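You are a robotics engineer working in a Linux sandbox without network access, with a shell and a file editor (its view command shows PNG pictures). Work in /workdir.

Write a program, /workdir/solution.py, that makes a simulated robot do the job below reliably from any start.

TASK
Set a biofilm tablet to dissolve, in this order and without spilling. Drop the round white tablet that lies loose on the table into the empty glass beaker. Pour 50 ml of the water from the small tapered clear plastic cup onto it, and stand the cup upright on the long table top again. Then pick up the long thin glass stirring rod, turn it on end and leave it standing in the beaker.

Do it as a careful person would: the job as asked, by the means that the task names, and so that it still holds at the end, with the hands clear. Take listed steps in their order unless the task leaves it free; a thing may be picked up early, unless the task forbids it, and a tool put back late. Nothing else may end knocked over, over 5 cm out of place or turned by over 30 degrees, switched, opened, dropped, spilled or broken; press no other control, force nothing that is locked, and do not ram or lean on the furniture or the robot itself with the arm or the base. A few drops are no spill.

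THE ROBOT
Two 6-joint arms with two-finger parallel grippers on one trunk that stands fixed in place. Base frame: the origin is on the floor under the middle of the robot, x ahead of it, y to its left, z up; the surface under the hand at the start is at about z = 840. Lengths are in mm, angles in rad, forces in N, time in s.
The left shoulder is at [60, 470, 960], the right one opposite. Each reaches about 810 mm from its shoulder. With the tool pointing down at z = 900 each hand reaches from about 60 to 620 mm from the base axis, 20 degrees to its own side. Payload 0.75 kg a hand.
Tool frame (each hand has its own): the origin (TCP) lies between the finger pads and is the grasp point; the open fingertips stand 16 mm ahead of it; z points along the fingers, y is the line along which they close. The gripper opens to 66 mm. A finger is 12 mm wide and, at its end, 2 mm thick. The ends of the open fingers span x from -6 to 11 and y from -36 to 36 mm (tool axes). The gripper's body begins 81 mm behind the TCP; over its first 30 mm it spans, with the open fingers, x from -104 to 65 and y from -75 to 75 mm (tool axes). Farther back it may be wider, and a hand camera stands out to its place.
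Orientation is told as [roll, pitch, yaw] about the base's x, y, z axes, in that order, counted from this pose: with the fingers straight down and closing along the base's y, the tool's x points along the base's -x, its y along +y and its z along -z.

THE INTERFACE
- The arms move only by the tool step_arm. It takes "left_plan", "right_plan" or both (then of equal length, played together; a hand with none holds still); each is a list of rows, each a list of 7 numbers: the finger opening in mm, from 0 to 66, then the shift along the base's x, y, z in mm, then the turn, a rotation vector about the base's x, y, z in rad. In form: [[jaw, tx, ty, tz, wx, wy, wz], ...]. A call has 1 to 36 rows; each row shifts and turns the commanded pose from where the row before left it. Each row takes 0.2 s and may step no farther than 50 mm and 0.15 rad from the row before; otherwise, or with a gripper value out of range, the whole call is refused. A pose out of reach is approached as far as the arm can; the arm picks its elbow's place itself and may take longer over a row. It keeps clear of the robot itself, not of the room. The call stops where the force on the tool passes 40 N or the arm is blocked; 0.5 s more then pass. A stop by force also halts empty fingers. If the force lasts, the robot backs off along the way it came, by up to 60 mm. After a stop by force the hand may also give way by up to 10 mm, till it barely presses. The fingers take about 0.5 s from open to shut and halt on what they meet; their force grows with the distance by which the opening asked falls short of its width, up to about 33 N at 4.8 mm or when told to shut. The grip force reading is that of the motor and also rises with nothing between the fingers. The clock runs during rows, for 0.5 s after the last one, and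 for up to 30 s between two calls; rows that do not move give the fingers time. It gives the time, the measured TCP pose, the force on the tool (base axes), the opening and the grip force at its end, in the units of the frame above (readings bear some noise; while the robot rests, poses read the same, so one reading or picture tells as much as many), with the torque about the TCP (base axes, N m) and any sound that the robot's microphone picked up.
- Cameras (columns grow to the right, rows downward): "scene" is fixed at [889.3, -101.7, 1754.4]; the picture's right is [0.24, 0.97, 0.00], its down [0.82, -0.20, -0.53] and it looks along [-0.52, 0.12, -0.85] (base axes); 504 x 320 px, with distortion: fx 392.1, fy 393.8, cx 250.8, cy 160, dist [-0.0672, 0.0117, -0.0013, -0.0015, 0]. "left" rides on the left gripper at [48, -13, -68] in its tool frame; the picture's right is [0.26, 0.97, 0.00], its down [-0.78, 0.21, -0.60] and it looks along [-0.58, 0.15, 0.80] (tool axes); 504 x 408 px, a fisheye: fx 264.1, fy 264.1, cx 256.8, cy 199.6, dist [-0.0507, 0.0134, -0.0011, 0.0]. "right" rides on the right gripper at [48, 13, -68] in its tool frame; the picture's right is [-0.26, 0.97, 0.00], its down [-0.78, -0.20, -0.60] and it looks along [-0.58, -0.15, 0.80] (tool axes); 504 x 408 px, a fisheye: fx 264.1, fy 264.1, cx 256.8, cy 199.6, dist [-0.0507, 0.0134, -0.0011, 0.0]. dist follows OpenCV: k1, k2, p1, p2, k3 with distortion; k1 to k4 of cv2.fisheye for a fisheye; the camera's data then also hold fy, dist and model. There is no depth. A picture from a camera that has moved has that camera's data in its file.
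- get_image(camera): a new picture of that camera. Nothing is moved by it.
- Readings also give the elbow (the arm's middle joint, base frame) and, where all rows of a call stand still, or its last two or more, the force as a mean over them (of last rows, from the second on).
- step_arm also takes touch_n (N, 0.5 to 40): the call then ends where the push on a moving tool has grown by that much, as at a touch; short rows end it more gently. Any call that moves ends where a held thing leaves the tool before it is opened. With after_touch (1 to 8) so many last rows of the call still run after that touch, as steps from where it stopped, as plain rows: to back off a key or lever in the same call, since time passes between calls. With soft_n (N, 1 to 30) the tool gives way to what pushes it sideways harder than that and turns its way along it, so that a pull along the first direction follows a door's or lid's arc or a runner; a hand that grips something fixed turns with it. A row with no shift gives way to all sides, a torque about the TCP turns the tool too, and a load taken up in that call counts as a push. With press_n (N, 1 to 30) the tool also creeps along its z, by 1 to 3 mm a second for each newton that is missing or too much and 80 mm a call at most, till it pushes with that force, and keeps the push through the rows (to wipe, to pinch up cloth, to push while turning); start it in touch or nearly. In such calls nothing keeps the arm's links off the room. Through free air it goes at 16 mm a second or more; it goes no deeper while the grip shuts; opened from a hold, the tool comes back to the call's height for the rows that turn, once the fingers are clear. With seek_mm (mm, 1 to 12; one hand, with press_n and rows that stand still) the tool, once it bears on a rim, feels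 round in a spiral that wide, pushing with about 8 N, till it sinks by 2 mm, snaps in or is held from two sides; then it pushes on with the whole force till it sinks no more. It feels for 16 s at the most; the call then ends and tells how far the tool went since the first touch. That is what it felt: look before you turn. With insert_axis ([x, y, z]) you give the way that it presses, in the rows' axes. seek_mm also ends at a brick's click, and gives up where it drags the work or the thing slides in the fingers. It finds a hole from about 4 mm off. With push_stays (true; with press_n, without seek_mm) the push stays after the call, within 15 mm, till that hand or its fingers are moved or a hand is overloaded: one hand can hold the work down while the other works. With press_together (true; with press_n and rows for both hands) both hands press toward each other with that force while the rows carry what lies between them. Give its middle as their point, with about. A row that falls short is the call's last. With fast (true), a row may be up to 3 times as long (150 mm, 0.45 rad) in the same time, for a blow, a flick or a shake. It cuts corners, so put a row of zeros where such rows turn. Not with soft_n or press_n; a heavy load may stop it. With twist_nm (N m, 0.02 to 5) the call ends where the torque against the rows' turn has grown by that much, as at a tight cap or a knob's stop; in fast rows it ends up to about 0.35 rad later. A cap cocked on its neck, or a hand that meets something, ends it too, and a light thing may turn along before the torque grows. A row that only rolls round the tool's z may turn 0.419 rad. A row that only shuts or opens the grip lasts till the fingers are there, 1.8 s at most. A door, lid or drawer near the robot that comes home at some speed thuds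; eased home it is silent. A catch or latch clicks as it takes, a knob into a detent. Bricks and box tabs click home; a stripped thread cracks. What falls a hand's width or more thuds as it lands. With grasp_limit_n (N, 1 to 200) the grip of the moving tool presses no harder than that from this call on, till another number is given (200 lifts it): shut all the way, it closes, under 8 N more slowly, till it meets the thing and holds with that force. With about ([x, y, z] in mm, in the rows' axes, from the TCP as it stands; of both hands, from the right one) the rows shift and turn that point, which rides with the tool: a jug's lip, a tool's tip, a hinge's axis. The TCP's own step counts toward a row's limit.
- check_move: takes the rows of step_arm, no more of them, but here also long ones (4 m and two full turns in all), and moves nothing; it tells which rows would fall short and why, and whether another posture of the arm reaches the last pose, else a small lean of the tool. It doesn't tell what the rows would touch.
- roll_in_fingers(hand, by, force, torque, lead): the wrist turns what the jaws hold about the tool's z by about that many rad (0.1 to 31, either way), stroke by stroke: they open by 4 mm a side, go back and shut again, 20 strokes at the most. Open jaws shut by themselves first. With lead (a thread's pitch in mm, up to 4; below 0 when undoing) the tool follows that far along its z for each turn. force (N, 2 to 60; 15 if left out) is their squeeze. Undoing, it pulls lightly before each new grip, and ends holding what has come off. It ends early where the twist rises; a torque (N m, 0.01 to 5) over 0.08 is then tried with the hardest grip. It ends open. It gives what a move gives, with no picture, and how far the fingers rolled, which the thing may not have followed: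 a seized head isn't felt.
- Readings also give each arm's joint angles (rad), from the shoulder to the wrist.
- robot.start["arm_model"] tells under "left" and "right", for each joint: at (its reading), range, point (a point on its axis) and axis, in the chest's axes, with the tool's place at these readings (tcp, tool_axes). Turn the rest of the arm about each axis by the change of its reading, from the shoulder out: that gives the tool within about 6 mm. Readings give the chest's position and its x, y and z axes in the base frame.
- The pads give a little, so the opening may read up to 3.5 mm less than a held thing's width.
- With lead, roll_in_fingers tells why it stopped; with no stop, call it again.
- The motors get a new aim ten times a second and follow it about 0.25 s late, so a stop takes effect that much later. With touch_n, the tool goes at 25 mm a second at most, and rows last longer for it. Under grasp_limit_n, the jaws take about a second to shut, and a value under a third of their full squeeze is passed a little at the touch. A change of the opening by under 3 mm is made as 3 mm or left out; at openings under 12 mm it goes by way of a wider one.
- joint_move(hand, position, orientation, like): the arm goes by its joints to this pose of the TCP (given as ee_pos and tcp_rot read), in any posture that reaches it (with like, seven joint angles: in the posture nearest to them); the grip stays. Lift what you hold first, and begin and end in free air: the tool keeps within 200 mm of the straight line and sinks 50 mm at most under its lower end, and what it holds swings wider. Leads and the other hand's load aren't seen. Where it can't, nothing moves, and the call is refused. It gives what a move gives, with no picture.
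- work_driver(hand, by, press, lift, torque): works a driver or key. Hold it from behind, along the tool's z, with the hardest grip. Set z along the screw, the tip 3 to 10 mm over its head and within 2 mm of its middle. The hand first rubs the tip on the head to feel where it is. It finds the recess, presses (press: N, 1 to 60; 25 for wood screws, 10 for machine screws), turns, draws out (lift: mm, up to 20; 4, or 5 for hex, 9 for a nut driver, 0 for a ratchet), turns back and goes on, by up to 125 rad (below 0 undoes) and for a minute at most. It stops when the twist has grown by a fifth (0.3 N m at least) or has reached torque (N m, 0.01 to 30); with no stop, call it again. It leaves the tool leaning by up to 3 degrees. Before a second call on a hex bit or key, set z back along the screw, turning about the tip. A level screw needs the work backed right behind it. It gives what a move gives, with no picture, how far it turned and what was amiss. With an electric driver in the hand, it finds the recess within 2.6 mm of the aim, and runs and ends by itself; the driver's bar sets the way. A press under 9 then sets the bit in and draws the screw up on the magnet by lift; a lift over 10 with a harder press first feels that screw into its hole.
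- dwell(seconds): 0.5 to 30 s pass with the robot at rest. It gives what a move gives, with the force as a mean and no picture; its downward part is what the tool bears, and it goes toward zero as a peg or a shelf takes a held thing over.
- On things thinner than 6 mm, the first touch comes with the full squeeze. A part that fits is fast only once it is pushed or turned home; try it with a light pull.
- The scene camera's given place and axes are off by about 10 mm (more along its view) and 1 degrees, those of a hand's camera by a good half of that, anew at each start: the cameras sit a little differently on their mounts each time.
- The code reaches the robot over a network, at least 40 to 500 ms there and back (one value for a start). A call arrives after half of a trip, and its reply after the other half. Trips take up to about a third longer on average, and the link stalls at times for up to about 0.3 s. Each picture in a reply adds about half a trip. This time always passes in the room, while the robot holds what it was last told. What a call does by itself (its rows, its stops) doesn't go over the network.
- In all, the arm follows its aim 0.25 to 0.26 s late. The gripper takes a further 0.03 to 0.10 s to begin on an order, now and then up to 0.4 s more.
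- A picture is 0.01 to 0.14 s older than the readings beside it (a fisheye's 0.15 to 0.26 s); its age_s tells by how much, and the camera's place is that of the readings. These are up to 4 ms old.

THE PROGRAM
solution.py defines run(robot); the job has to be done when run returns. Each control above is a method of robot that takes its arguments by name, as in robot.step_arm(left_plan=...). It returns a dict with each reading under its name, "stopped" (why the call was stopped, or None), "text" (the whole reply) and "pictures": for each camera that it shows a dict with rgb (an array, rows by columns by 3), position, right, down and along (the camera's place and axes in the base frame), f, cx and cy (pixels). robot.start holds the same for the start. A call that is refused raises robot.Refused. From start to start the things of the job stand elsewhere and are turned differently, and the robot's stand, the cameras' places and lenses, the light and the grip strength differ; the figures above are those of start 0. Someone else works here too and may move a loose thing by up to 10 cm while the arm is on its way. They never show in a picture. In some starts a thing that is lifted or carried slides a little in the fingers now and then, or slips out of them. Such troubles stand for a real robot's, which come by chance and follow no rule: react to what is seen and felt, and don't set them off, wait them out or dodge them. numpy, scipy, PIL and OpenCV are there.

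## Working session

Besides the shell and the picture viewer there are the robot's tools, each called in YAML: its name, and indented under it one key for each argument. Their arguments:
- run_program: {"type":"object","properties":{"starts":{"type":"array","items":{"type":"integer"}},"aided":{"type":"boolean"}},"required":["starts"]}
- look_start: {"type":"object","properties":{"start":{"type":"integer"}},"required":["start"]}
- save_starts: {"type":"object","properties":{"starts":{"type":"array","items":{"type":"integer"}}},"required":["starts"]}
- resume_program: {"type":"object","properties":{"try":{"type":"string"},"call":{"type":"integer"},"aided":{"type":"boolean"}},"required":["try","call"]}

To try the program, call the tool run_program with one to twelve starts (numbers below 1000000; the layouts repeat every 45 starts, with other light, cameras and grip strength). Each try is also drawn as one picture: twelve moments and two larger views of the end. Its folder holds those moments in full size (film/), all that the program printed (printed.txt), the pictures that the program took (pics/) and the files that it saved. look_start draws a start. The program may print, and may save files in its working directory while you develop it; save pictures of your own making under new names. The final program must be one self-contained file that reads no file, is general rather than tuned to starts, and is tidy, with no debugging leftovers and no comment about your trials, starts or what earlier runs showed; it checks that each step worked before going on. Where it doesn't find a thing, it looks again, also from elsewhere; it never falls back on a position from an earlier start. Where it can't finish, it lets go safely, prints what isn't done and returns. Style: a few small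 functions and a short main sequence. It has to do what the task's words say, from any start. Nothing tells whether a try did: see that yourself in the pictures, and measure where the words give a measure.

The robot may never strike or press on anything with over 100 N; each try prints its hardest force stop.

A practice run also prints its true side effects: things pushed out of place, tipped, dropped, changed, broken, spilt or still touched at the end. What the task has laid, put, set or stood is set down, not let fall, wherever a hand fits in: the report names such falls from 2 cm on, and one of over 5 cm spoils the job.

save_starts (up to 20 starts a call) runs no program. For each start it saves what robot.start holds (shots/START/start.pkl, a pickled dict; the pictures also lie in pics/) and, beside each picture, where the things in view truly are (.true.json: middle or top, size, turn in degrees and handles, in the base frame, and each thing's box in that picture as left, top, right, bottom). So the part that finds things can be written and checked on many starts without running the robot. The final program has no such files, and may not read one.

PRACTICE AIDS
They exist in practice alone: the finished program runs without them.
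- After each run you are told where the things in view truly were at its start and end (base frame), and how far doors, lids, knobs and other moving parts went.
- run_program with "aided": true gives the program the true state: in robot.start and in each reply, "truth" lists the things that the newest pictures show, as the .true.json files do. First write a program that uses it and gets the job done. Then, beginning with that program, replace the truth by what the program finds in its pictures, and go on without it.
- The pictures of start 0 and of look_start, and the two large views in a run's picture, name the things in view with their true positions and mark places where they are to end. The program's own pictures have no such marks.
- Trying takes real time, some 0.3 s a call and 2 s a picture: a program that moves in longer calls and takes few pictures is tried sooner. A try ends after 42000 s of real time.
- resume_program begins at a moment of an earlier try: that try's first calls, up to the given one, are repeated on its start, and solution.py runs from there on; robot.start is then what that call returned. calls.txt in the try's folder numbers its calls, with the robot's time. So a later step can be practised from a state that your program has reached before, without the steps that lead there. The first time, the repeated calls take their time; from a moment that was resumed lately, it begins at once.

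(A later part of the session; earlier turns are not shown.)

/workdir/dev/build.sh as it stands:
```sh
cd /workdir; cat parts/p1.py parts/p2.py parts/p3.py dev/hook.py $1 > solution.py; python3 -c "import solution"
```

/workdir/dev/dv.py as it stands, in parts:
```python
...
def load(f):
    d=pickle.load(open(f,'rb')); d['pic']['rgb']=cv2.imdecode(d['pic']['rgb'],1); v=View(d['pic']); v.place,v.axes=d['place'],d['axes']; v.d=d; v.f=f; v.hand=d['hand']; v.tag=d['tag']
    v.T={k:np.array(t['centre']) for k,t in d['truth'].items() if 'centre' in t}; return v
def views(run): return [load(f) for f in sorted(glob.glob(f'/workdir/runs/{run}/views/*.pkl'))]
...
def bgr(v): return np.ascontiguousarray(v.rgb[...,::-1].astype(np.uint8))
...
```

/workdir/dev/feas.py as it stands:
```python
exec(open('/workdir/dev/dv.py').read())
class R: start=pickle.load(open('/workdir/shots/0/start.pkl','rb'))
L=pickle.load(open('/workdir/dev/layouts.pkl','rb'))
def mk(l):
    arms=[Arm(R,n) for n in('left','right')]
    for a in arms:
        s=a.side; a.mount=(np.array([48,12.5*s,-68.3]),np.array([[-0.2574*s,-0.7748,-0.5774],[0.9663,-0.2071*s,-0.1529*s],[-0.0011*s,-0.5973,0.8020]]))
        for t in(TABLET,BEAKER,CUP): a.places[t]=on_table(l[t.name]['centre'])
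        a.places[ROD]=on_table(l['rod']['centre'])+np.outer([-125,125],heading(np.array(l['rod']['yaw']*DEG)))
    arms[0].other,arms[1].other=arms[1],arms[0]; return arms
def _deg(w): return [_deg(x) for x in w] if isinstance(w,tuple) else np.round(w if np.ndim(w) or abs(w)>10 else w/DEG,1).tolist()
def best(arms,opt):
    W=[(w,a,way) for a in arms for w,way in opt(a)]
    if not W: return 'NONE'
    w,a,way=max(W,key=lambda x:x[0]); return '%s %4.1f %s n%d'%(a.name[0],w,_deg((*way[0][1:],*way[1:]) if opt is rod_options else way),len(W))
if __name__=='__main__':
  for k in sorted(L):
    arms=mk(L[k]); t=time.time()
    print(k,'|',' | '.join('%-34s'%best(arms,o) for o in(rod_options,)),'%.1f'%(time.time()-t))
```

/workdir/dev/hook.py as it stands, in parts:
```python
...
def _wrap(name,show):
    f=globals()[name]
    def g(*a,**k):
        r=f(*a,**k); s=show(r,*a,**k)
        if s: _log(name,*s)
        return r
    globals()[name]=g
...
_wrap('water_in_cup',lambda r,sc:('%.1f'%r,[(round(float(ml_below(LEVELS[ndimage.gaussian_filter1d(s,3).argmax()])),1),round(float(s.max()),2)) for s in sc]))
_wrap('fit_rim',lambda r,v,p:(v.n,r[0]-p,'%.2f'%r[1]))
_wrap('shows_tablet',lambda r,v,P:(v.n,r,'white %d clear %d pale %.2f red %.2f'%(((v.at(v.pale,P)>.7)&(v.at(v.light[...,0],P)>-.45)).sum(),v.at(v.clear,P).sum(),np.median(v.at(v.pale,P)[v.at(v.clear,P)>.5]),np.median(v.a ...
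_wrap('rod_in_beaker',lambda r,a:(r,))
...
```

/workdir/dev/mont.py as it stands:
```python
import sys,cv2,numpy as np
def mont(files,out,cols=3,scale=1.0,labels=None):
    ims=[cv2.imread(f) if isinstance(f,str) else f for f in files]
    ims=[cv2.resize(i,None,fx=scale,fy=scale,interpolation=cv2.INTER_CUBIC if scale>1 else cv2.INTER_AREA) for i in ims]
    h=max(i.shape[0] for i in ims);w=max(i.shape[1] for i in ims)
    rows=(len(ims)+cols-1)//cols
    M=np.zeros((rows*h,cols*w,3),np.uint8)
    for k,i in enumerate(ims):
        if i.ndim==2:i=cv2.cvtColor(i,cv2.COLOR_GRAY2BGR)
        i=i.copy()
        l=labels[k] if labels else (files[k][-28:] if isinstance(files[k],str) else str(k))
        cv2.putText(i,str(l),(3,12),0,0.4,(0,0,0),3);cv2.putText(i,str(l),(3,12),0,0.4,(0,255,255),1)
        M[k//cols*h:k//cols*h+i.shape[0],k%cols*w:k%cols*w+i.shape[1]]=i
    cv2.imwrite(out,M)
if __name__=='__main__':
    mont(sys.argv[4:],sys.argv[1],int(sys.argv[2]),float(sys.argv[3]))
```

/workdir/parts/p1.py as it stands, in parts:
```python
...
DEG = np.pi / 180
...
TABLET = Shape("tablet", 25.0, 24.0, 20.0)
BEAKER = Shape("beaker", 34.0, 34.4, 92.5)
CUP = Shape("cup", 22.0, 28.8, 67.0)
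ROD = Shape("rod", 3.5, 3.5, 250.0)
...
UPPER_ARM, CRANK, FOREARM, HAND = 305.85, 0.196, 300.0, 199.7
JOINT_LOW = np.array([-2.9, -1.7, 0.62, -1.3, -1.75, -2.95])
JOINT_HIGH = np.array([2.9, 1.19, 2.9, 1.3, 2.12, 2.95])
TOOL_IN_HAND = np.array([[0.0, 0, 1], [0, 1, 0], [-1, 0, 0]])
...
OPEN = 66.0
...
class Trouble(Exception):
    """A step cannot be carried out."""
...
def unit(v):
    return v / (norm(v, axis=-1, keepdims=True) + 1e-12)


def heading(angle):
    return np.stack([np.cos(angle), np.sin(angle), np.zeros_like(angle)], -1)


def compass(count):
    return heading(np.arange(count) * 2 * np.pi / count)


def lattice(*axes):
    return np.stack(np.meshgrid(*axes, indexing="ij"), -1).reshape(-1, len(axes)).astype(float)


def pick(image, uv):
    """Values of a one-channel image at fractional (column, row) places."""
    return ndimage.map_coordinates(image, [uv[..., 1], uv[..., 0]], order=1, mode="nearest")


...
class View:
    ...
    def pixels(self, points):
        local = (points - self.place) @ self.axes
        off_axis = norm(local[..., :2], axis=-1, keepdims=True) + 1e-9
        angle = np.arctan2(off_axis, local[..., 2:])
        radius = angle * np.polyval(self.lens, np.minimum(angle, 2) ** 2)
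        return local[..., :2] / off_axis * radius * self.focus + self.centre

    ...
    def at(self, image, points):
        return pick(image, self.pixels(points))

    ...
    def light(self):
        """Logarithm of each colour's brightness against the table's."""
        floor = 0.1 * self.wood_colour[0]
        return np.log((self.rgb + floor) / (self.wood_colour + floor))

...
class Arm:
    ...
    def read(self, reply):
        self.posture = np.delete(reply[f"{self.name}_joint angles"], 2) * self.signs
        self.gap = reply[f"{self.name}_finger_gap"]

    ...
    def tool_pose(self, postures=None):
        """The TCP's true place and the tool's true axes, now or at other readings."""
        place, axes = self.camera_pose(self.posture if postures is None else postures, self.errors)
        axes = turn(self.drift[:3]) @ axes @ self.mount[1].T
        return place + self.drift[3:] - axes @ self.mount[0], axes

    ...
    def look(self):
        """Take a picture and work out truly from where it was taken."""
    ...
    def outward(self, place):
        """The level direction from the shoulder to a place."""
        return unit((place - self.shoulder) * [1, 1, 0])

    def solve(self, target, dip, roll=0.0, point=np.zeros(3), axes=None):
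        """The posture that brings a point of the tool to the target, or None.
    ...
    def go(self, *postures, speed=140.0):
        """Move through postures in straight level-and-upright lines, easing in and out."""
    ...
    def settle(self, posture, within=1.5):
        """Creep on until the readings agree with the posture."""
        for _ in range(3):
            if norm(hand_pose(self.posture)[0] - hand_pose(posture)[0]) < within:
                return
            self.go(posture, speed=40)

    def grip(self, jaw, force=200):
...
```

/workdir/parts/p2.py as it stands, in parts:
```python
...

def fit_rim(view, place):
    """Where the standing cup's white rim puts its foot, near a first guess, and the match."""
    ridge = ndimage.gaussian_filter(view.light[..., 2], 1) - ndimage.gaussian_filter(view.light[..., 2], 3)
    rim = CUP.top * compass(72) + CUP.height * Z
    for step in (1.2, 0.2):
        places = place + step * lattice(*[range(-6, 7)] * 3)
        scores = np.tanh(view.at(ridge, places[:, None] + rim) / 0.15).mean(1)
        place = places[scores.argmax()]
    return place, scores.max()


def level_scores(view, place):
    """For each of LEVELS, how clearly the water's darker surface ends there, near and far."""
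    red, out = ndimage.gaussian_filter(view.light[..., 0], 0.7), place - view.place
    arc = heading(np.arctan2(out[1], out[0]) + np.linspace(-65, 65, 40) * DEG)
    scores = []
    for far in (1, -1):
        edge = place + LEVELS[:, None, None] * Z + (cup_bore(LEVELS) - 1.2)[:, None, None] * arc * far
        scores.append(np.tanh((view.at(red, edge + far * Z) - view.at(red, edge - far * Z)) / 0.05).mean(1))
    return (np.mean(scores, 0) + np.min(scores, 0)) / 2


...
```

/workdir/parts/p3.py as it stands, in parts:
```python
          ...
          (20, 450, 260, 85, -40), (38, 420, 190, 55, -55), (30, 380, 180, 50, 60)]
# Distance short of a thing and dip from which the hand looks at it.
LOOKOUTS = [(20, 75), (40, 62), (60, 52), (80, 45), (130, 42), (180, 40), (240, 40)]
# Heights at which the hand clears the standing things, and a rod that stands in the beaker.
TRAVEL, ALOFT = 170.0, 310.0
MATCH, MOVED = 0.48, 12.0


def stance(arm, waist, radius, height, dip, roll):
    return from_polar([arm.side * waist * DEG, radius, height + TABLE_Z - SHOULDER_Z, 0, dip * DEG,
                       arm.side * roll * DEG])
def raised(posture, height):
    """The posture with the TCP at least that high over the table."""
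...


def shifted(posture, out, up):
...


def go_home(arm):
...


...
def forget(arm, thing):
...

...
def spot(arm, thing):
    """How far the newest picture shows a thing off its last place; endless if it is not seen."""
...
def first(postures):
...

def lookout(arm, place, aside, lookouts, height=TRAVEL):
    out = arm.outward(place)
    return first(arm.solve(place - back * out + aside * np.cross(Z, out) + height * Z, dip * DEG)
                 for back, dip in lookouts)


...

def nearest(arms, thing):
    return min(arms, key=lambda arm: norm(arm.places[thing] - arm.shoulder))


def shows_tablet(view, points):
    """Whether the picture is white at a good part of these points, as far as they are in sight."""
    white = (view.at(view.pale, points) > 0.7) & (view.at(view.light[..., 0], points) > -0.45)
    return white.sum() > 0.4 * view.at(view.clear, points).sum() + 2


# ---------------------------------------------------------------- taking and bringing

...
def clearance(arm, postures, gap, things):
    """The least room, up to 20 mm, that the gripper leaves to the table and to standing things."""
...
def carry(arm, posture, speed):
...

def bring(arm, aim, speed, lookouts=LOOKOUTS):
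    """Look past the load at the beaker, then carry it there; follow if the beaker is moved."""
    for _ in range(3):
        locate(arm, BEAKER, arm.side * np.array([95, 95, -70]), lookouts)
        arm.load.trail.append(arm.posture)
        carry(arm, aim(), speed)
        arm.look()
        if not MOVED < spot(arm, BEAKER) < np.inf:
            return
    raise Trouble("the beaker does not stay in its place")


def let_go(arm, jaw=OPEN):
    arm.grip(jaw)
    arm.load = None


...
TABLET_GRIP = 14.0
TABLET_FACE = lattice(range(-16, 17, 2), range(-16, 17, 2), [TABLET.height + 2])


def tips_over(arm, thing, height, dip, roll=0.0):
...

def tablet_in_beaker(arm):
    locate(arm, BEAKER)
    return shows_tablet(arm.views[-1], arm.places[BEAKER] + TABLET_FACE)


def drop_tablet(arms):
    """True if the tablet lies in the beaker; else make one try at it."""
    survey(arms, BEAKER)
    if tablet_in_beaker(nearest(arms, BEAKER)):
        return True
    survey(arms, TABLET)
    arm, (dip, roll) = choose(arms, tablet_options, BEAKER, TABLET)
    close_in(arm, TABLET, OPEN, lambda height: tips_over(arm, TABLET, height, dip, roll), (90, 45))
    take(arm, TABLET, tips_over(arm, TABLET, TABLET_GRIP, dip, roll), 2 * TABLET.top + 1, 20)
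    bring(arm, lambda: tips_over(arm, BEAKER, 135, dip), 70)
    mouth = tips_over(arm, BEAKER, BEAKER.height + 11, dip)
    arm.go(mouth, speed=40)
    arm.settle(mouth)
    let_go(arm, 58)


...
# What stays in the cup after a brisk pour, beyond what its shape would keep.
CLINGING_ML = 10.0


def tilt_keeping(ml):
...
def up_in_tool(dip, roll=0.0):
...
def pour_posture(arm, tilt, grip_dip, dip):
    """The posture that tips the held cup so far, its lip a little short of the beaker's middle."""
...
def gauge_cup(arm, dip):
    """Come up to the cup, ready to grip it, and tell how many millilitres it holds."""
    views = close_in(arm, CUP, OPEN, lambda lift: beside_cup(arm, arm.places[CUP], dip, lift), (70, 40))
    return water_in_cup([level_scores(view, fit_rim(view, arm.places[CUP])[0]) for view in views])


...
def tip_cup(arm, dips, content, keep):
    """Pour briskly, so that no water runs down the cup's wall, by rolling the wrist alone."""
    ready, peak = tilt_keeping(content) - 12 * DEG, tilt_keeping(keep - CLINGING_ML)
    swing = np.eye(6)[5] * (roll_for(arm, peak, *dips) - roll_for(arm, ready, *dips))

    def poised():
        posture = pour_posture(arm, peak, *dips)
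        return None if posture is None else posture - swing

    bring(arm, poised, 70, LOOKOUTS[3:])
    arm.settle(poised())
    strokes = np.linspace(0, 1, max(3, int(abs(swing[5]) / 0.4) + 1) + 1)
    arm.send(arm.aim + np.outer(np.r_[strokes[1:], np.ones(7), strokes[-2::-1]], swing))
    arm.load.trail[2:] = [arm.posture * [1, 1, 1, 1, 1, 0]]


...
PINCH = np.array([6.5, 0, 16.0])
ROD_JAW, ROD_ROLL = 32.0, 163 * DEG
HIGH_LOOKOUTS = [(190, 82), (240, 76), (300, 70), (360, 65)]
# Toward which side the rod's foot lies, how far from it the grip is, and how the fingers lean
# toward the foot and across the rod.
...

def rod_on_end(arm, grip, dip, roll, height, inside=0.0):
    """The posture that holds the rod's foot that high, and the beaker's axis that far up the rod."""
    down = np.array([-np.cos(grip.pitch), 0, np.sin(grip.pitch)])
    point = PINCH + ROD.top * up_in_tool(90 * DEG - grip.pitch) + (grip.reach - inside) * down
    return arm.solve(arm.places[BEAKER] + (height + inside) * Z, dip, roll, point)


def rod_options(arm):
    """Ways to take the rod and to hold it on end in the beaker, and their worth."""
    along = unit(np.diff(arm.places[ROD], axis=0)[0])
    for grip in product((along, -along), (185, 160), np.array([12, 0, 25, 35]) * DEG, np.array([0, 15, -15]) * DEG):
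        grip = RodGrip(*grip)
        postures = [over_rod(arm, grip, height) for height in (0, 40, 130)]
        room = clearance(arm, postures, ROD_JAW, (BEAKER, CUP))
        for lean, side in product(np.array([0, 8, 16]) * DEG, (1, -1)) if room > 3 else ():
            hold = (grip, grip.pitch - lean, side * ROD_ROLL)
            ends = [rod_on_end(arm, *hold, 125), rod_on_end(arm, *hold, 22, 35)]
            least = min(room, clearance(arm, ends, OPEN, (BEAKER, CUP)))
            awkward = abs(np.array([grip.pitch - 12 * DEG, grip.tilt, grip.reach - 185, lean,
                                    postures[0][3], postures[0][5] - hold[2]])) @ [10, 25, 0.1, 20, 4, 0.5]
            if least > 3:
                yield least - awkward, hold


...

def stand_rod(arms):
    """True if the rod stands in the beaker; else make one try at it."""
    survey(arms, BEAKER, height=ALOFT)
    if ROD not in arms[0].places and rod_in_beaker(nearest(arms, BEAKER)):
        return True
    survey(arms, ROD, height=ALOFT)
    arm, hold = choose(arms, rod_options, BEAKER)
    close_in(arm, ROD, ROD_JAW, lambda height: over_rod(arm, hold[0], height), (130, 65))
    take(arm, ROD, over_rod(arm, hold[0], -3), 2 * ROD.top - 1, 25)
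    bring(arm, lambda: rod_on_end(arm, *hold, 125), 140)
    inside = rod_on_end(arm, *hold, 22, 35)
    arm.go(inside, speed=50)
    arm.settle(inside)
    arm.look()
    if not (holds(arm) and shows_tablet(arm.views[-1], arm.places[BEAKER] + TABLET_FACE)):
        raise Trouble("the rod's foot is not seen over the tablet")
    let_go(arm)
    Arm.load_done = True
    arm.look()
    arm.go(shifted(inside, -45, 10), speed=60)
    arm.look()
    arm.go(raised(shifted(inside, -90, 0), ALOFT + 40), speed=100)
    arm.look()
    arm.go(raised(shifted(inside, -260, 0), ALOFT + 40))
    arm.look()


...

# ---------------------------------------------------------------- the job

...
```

View /workdir/runs/025_start5/film.png

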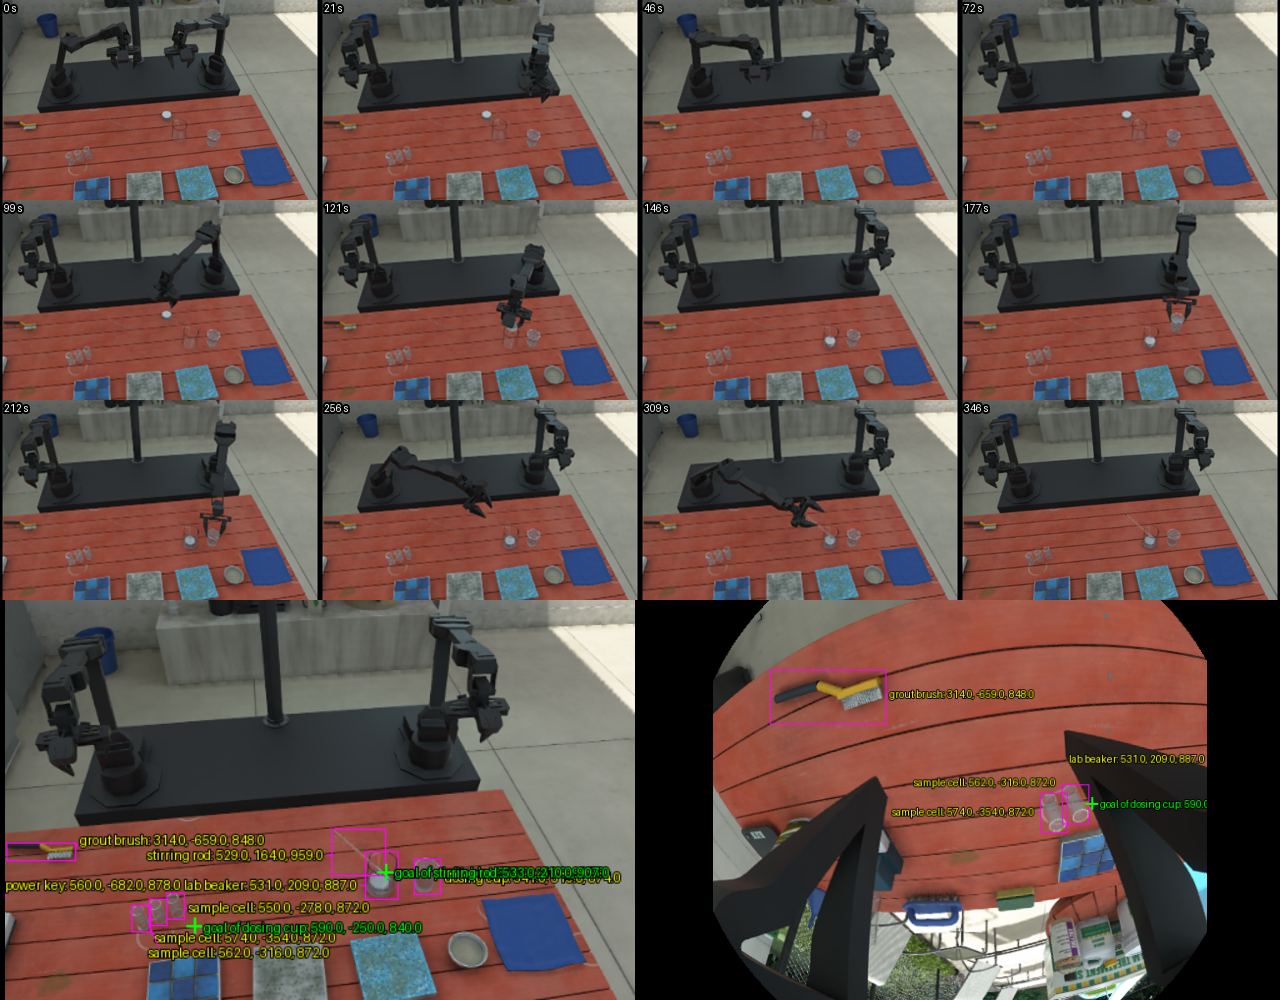

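```bash
cd /workdir; rm -f v/*.png; python3 - <<'E'
exec(open('/workdir/dev/dv.py').read())
S=[];N=[]
for r,I in (('025_start16',[67,69]),('025_start5',[34,36,37,38,39,41,42])):
  for i in I:
    v=load(f'/workdir/runs/{r}/views/{i:03d}.pkl'); im=bgr(v); P=v.d['places']['beaker']
    for h,R_ in ((22,25),(92,34)):
        for u in v.pixels(P+R_*compass(12)+h*Z): cv2.circle(im,tuple(np.round(u).astype(int).tolist()),1,(0,255,0),-1)
    S.append(im[::-1,::-1].copy() if abs(v.d['posture'][5])<2 else im); N.append((r[-2:],i))
mont(S,'v/a.png',3,1,N)
E
```

```text
(no output)
```

View /workdir/v/a.png

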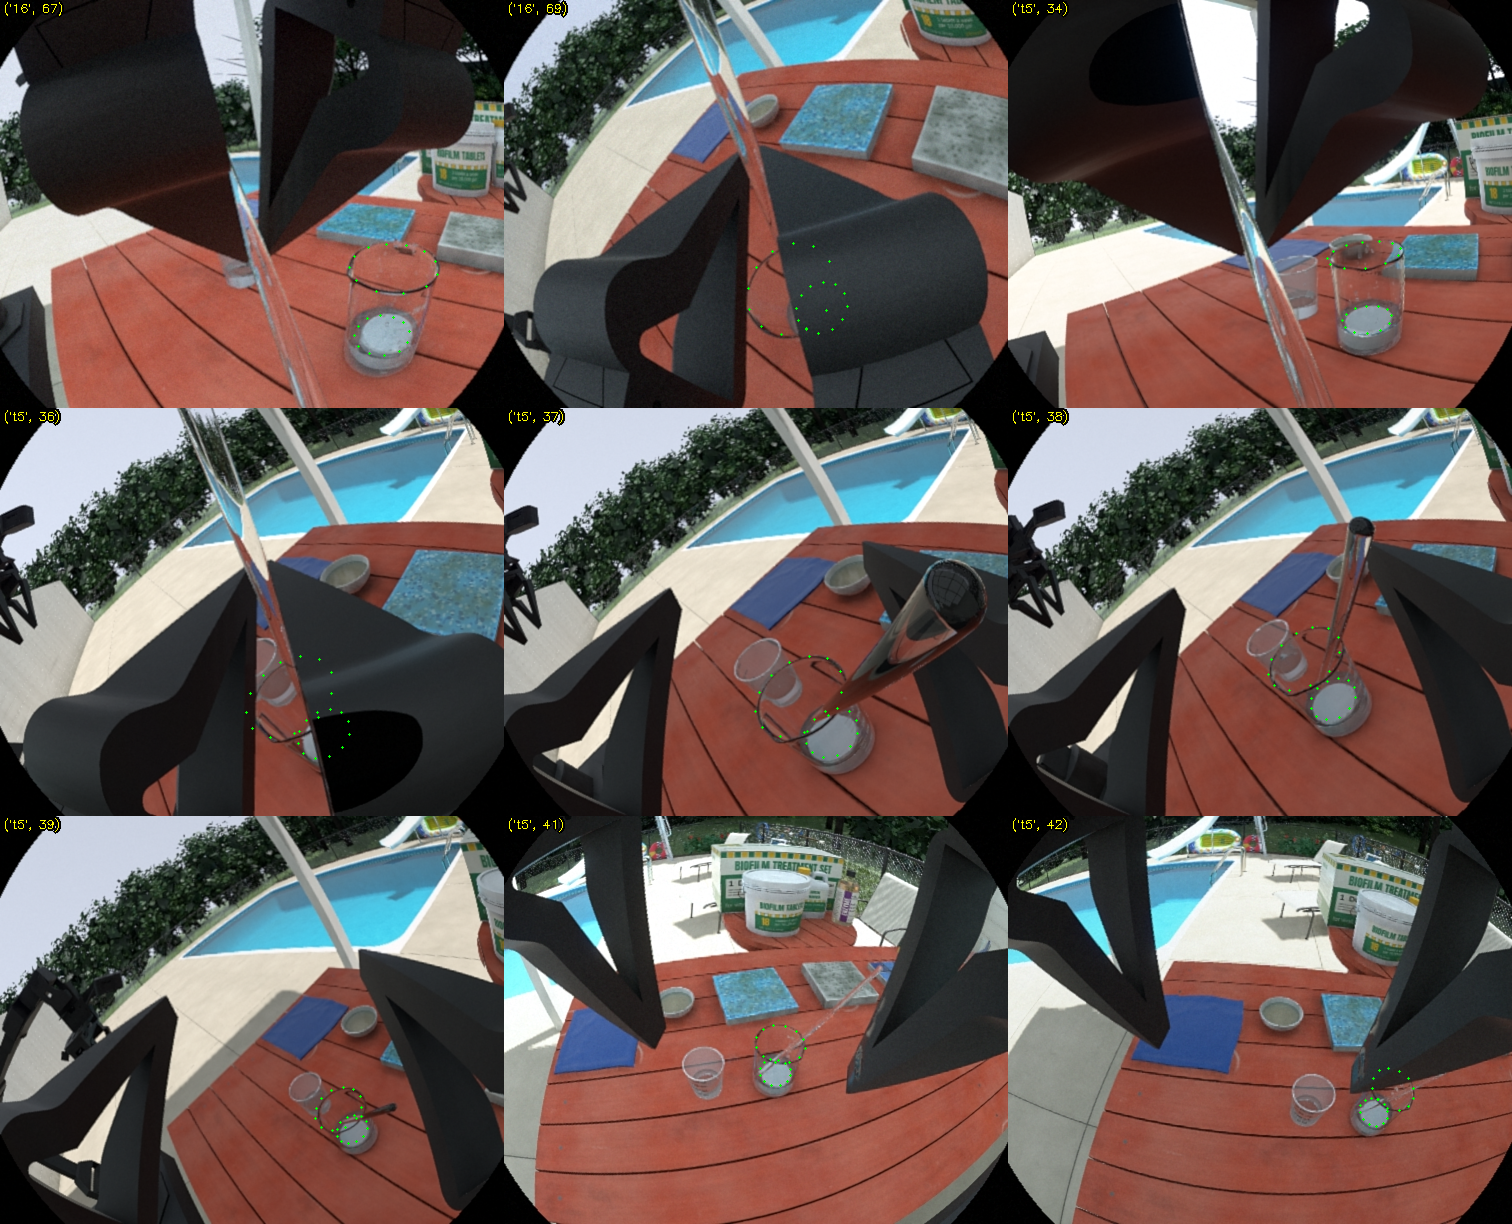

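```bash
cd /workdir; python3 - <<'E'
p=open('/workdir/parts/p2.py').read()
a=p.index('def fit_rim'); b=p.index('def level_scores')
p=p[:a]+'''def fit_rim(view, shape, place):
    """Where the cup's white or the beaker's dark rim puts its foot, near a guess, and the match."""
    image = view.light[..., 2] if shape is CUP else -view.light[..., 0]
    ridge = ndimage.gaussian_filter(image, 1) - ndimage.gaussian_filter(image, 3)
    rim = shape.top * compass(72) + shape.height * Z
    for step in (1.2, 0.2):
        places = place + step * lattice(*[range(-6, 7)] * 3)
        uv = view.pixels(places[:, None] + rim)
        scores = (np.tanh(pick(ridge, uv) / 0.15) * pick(view.clear, uv)).mean(1)
        place = places[scores.argmax()]
    return place, scores.max() / max(view.at(view.clear, place + rim).mean(), 0.15)


'''+p[b:]
open('/workdir/parts/p2.py','w').write(p)
E
cat > dev/t1.py <<'E'
exec(open('/workdir/dev/dv.py').read())
for r,I in (('025_start16',None),('025_start5',None),('024_start16',[18,25,36])):
  for f in sorted(glob.glob(f'/workdir/runs/{r}/views/*.pkl')):
    n=int(f[-7:-4]); d=pickle.load(open(f,'rb'))
    if I and n not in I or not I and not(d['tag'][0] in('bring','stand_rod') and d['gap']<60) or n>76: continue
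    v=load(f); P=d['places']['beaker']; c,s=fit_rim(v,BEAKER,P)
    F=[fit_rim(v,BEAKER,P+k*w)[1] for k in (25,60) for w in compass(4)]
    print(r,n,d['tag'][:2],'gap',d['gap'],c-P,'%.2f vis %.2f'%(s,v.at(v.clear,P+34*compass(72)+92*Z).mean()),np.round(np.array(F)*100))
E
python3 dev/t1.py
```

```text
025_start16 52 ['bring', 'drop_tablet'] gap 48.1 [ 0.4 -0.8 -2.4] 0.50 vis 1.00 [ 7. 13.  5.  2.  2. 15. 13.  6.]
025_start16 59 ['bring', 'tip_cup'] gap 52.9 [-1.2 -2.  -0.4] 0.81 vis 0.61 [ 5. 13. 18.  9.  9. 23. 31. 15.]
025_start16 68 ['bring', 'stand_rod'] gap 5.7 [5.6 0.  0. ] 0.00 vis 0.07 [10.  2. 20.  0.  1. -2. -1.  0.]
025_start16 69 ['stand_rod', 'attempt'] gap 5.7 [-1.4  0.4 -3.4] 0.66 vis 0.36 [ 5. -1. 14.  0.  1.  8. 20.  1.]
025_start16 74 ['bring', 'stand_rod'] gap 5.7 [-2.4  2.  -8.4] 0.27 vis 0.18 [ 5.  7. 28.  2.  2. -1. -0.  0.]
025_start16 75 ['stand_rod', 'attempt'] gap 5.7 [-2.   1.6 -4.8] 0.72 vis 0.34 [ 5. -2. 16.  1.  1.  4. 21.  1.]
025_start5 19 ['bring', 'drop_tablet'] gap 48.8 [ 0.4  0.  -3. ] 0.47 vis 0.97 [ 4.  8.  2.  8.  6. 11.  8.  9.]
025_start5 26 ['bring', 'tip_cup'] gap 53.6 [0.2 0.2 0.2] 0.69 vis 0.65 [ 7.  5. 19. 14.  7. 11. 53. 12.]
025_start5 35 ['bring', 'stand_rod'] gap 5.9 [ 0.8 -7.8  3.4] 0.69 vis 0.40 [ 2. 19.  1. 19.  0. 12.  8.  0.]
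025_start5 36 ['stand_rod', 'attempt'] gap 5.9 [ 4.2 -6.  -0.8] 0.37 vis 0.34 [ 6.  1.  2. 10.  0. 24. 25.  7.]
024_start16 18 ['bring', 'drop_tablet'] gap 48.6 [ 0.8 -0.2 -3.6] 0.45 vis 1.00 [ 7.  9.  5.  2.  3. 17. 11.  4.]
024_start16 25 ['bring', 'tip_cup'] gap 53.2 [-0.4 -2.4 -0.6] 0.80 vis 0.60 [ 4. 17. 12.  8.  8. 18. 31. 14.]
024_start16 36 ['stand_rod', '<lambda>'] gap 5.7 [-0.2 -0.4 -2.4] 0.09 vis 0.14 [ 3.  4. 27.  0.  3. -3. -1.  0.]
```

```bash
cd /workdir; python3 - <<'E'
p=open('/workdir/parts/p1.py').read()
p=p.replace("-1.75, -2.95]","-1.75, -3.03]").replace("2.12, 2.95]","2.12, 3.03]")
open('/workdir/parts/p1.py','w').write(p)
p=open('/workdir/parts/p3.py').read()
def sub(a,b,new):
    global p
    i=p.index(a); j=p.index(b,i); p=p[:i]+new+p[j:]
p=p.replace('''# Distance short of a thing and dip from which the hand looks at it.
LOOKOUTS = [(20, 75), (40, 62), (60, 52), (80, 45), (130, 42), (180, 40), (240, 40)]
# Heights at which the hand clears the standing things, and a rod that stands in the beaker.
TRAVEL, ALOFT = 170.0, 310.0
''','''# Heights at which the hand clears the standing things, and a rod that stands in the beaker.
TRAVEL, ALOFT = 170.0, 340.0
# Distance short of a thing, height, dip and roll from which the hand looks at it, best first.
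LOOKOUTS = [(back, TRAVEL, dip, 0) for back, dip in
            [(20, 75), (40, 62), (60, 52), (80, 45), (130, 42), (180, 40), (240, 40)]]
OVERHEAD = [(back, ALOFT, 35 - back / 12, 160) for back in range(30, 300, 40)]
''')
sub('def lookout(','def nearest','''def lookout(arm, place, aside, lookouts):
    out = arm.outward(place)
    return first(arm.solve(place - back * out + aside * np.cross(Z, out) + height * Z,
                           dip * DEG, arm.side * roll * DEG) for back, height, dip, roll in lookouts)


def locate(arm, thing, asides=(0, 0, 90, -90), lookouts=LOOKOUTS):
    """Go and see exactly where a thing is; if it is not found from any side, forget its place."""
    go_home(arm.other)
    for aside in asides:
        arm.go(lookout(arm, arm.places[thing], aside, lookouts))
        arm.look()
        if spot(arm, thing) < 30:
            return
    forget(arm, thing)
    raise Trouble(f"the {thing.name} is gone from its place")


''')
sub('def shows_tablet','# ---------------------------------------------------------------- taking','')
sub('def bring(','def let_go','''def bring(arm, aims, speed, lookouts=LOOKOUTS):
    """Look past the load at the beaker, carry it over it and ease it down to its goal.

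    If the beaker's rim does not show there, back off and look whether it has been moved."""
    for again in (False, True, True):
        before = arm.places[BEAKER]
        locate(arm, BEAKER, arm.side * np.array([95, 95, -70]), lookouts)
        arm.load.trail.append(arm.posture)
        above, goal = aims()
        carry(arm, above, speed)
        arm.go(goal, speed=45)
        arm.settle(goal)
        arm.look()
        place = arm.places[BEAKER]
        if fit_rim(arm.views[-1], BEAKER, place)[1] > 0.33 or (again and norm(place - before) < MOVED):
            return
        carry(arm, above, 45)
    raise Trouble("the beaker does not stay in its place")


''')
p=p.replace("TABLET_FACE = lattice(range(-16, 17, 2), range(-16, 17, 2), [TABLET.height + 2])\n","")
sub('def tablet_in_beaker','def drop_tablet','''def tablet_in_beaker(arm):
    """Whether something white lies on the beaker's floor."""
    locate(arm, BEAKER)
    view, face = arm.views[-1], arm.places[BEAKER] + lattice(*[range(-16, 17, 2)] * 2, [TABLET.height])
    return np.mean((view.at(view.pale, face) > 0.75) & (view.at(view.light[..., 0], face) > -0.45)) > 0.35


''')
sub('    bring(arm, lambda: tips_over','    let_go(arm, 58)','''    bring(arm, lambda: [tips_over(arm, BEAKER, BEAKER.height + over, dip) for over in (42, 11)], 70)
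''')
p=p.replace("fit_rim(view, arm.places[CUP])","fit_rim(view, CUP, arm.places[CUP])")
sub('    def poised():','    strokes =','''    def poised():
        posture = pour_posture(arm, peak, *dips)
        return (None, None) if posture is None else (posture * LEVEL, posture - swing)

    bring(arm, poised, 70, LOOKOUTS[3:])
''')
p=p.replace("    arm.load.trail[2:] = [arm.posture * [1, 1, 1, 1, 1, 0]]\n","    del arm.load.trail[2:-1]\n")
p=p.replace("swing = np.eye(6)[5] * (","swing = (1 - LEVEL) * (")
p=p.replace("CLINGING_ML = 10.0\n","CLINGING_ML = 10.0\nLEVEL = np.array([1, 1, 1, 1, 1, 0])\n")
p=p.replace('''ROD_JAW, ROD_ROLL = 32.0, 163 * DEG
HIGH_LOOKOUTS = [(190, 82), (240, 76), (300, 70), (360, 65)]
''','''ROD_JAW = 32.0
''')
sub('def rod_on_end','def rod_options','''def rod_on_end(arm, grip, dip, roll):
    """Postures with the rod's foot above the beaker, and on the tablet with the rod near the rim."""
    up = np.array([np.cos(grip.pitch), 0, -np.sin(grip.pitch)])
    foot = PINCH + ROD.top * up_in_tool(90 * DEG - grip.pitch) - grip.reach * up
    above = arm.solve(arm.places[BEAKER] + 125 * Z, dip, roll, foot)
    if above is None:
        return None, None
    lean = arm.tool_pose(above)[1] @ up * [1, 1, 0]
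    return above, arm.solve(arm.places[BEAKER] + 22 * Z + 22 * unit(lean) - 74 * lean, dip, roll, foot)


''')
sub('        for lean, side in product','def stand_rod','''        if room > 3:
            awkward = abs(np.r_[grip.pitch - 12 * DEG, grip.tilt, grip.reach - 185, postures[0][3]]) @ [10, 25, 0.1, 4]
            for lean, roll in np.array(list(product((0, 8, 16), (172, -172, 168, -168, 163)))) * DEG:
                hold = (grip, grip.pitch - lean, arm.side * roll)
                least = min(room, clearance(arm, rod_on_end(arm, *hold), OPEN, (BEAKER, CUP)))
                if least > 3:
                    yield least - awkward - 20 * np.hypot(lean, np.pi - abs(roll)), hold
                    break


def leaning_rod_score(views, place):
    """How clearly some straight hazy line rises out of the beaker in all of the pictures."""
    angle, lean = lattice(range(0, 360, 2), range(0, 46, 2)).T[..., None] * DEG
    up = heading(angle) * np.sin(lean)[..., None] + Z * np.cos(lean)[..., None]
    points = place + 29 * heading(angle) + BEAKER.height * Z + up * np.arange(15, 140, 5.0)[:, None]
    total = seen = 0
    for view in views:
        across = 8 * unit(np.cross(up, view.place - points))
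        sides = np.maximum(view.at(view.haze, points + across), view.at(view.haze, points - across))
        bare = (sides < 0.17) * view.at(view.clear, points)
        total += (np.clip((view.at(view.haze, points) - sides) / 0.05, -1, 1) * bare).sum(1)
        seen += bare.sum(1)
    return (total / (seen + 10)).max()


def rod_in_beaker(arm):
    for aside in (-50, 50):
        locate(arm, BEAKER, (aside, aside, 0), OVERHEAD)
    return leaning_rod_score(arm.views[-2:], arm.places[BEAKER]) > -1


''')
sub('    bring(arm, lambda: rod_on_end','# ---------------------------------------------------------------- the job','''    bring(arm, lambda: rod_on_end(arm, *hold), 140)
    let_go(arm)
    arm.look()
    arm.go(shifted(arm.posture, -45, 10), speed=60)
    arm.look()
    arm.go(raised(shifted(arm.posture, -45, 0), ALOFT), raised(shifted(arm.posture, -220, 0), ALOFT), speed=100)


''')
open('/workdir/parts/p3.py','w').write(p)
p=open('/workdir/dev/hook.py').read()
i=p.index("_wrap('shows_tablet'"); j=p.index("\n",i)
p=p[:i]+"_wrap('tablet_in_beaker',lambda r,a:(r,))\n_wrap('leaning_rod_score',lambda r,V,P:('%.2f'%r,))"+p[j:]
p=p.replace("lambda r,v,p:(v.n,r[0]-p,","lambda r,v,s,p:(v.n,s.name,r[0]-p,")
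open('/workdir/dev/hook.py','w').write(p)
E
sh dev/build.sh dev/none.py; python3 dev/feas.py | paste - - - | cut -c1-190 | head -5
```

```text
0 | r 15.2 [185, 12.0, 0.0, 4.0, 172.0] n48 1.5	1 | r 16.4 [185, 12.0, 0.0, 12.0, 172.0] n21 0.7	2 | r 16.5 [185, 12.0, 0.0, 12.0, 172.0] n54 0.9
3 | r 17.1 [185, 12.0, 0.0, 12.0, 172.0] n29 0.5	4 | r 17.2 [185, 12.0, 0.0, 12.0, 172.0] n34 0.8	5 | r 15.1 [185, 0.0, 0.0, 0.0, 172.0] n27 1.0
6 | r 16.9 [185, 12.0, 0.0, 12.0, 172.0] n41 0.5	7 | r 16.5 [185, 12.0, 0.0, 12.0, 172.0] n45 0.8	8 | r 16.3 [185, 12.0, 0.0, 12.0, 172.0] n48 0.6
9 | r 17.0 [185, 12.0, 0.0, 12.0, 172.0] n27 0.5	10 | r 16.6 [185, 12.0, 0.0, 12.0, 172.0] n33 0.7	11 | r 16.8 [185, 12.0, 0.0, 12.0, 172.0] n44 0.6
12 | r 16.3 [185, 12.0, 0.0, 12.0, 172.0] n29 0.6	13 | r 17.0 [185, 12.0, 0.0, 12.0, 172.0] n33 0.6	14 | r 17.2 [185, 12.0, 0.0, 12.0, 172.0] n24 0.5
```

run_program:
  starts: [24,9,28]

```text
start 24: the program ran to its end; ended at 635 s after 214 calls; force stops 0; side effects: none; picture: runs/026_start24/film.png
truly, at the start (base frame, mm): pool tablet middle [384.0, 72.0, 850.0], turned 49.0 degrees; lab beaker middle [506.0, 79.0, 887.0], turned 131.0 degrees; dosing cup middle [516.0, 201.0, 874.0], turned 97.0 degrees; patio table top [590.0, -300.0, 840.0], turned -90.0 degrees; stirring rod middle [447.0, -134.0, 843.0], turned -156.0 degrees
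truly, at the end (base frame, mm): lab beaker middle [506.0, 79.0, 887.0], turned 131.0 degrees; dosing cup middle [515.0, 201.0, 874.0], turned 97.0 degrees; patio table top [590.0, -300.0, 840.0], turned -90.0 degrees; stirring rod middle [535.0, 45.0, 954.0], turned -49.0 degrees; sample cell middle [588.0, -380.0, 872.0], turned -90.0 degrees; sample cell middle [600.0, -418.0, 872.0], turned -90.0 degrees; grout brush middle [314.0, -709.0, 848.0], turned -90.0 degrees; sample cell middle [612.0, -456.0, 872.0], turned -90.0 degrees; power key middle [560.0, -732.0, 878.0], slid to -0.0 (shut 0.0, open 2.0)
truly, parts that move: power key slides from 0 (shut) to 2 (open) mm: -0 at the start, -0 to -0 on the way, -0 at the end
Poured 50 ml.
Trouble: the fingers missed the rod.
Trouble: things are not where they were around the rod.
Trouble: the beaker is gone from its place.
Trouble: things are not where they were around the rod.
Trouble: the beaker is gone from its place.
Not done: stand the rod in the beaker.

start 9: the program ran to its end; ended at 287 s after 106 calls; force stops 0; side effects: none; picture: runs/026_start9/film.png
truly, at the start (base frame, mm): pool tablet middle [494.0, 169.0, 850.0], turned 12.0 degrees; lab beaker middle [527.0, 40.0, 887.0], turned 160.0 degrees; dosing cup middle [471.0, 299.0, 874.0], turned 144.0 degrees; patio table top [640.0, -250.0, 840.0], turned -90.0 degrees; stirring rod middle [425.0, -175.0, 843.0], turned -148.0 degrees
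truly, at the end (base frame, mm): pool tablet middle [494.0, 169.0, 850.0], turned 12.0 degrees; lab beaker middle [620.0, 24.0, 887.0], turned 159.0 degrees; dosing cup middle [471.0, 299.0, 874.0], turned 144.0 degrees; patio table top [640.0, -250.0, 840.0], turned -90.0 degrees; stirring rod middle [425.0, -175.0, 843.0], turned -148.0 degrees; grout brush middle [364.0, -659.0, 848.0], turned -90.0 degrees; sample cell middle [624.0, -337.0, 872.0], turned -90.0 degrees; sample cell middle [612.0, -299.0, 872.0], turned -90.0 degrees; sample cell middle [600.0, -261.0, 872.0], turned -90.0 degrees
truly, parts that move: power key slides from 0 (shut) to 2 (open) mm: -0 at the start, -0 to -0 on the way, -0 at the end
Trouble: the beaker is gone from its place.
Trouble: no way to the beaker is within reach and free.
Trouble: no way to the beaker is within reach and free.
Trouble: no way to the beaker is within reach and free.
Trouble: no way to the beaker is within reach and free.
Trouble: no way to the beaker is within reach and free.
Not done: drop the tablet into the beaker; pour 50 ml of water and stand the cup back; stand the rod in the beaker.

start 28: the program ran to its end; ended at 627 s after 245 calls; force stops 0; side effects: none; picture: runs/026_start28/film.png
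truly, at the start (base frame, mm): pool tablet middle [400.0, 122.0, 850.0], turned 121.0 degrees; lab beaker middle [508.0, 62.0, 887.0], turned 68.0 degrees; dosing cup middle [461.0, 246.0, 874.0], turned 22.0 degrees; patio table top [590.0, -350.0, 840.0], turned -90.0 degrees; stirring rod middle [382.0, -114.0, 843.0], turned 154.0 degrees; sample cell middle [550.0, -317.0, 872.0], turned -90.0 degrees; sample cell middle [562.0, -355.0, 872.0], turned -90.0 degrees; sample cell middle [574.0, -393.0, 872.0], turned -90.0 degrees
truly, at the end (base frame, mm): lab beaker middle [540.0, 23.0, 887.0], turned 85.0 degrees; dosing cup middle [462.0, 244.0, 874.0], turned 19.0 degrees; patio table top [590.0, -350.0, 840.0], turned -90.0 degrees; stirring rod middle [500.0, 18.0, 958.0], turned -8.0 degrees; sample cell middle [562.0, -355.0, 872.0], turned -90.0 degrees; sample cell middle [574.0, -393.0, 872.0], turned -90.0 degrees; sample cell middle [550.0, -317.0, 872.0], turned -90.0 degrees; grout brush middle [314.0, -759.0, 848.0], turned -90.0 degrees
Poured 50 ml.
Trouble: the beaker is gone from its place.
Trouble: things are not where they were around the rod.
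Trouble: the beaker is gone from its place.
Trouble: things are not where they were around the rod.
Trouble: the beaker is gone from its place.
Not done: stand the rod in the beaker.
```

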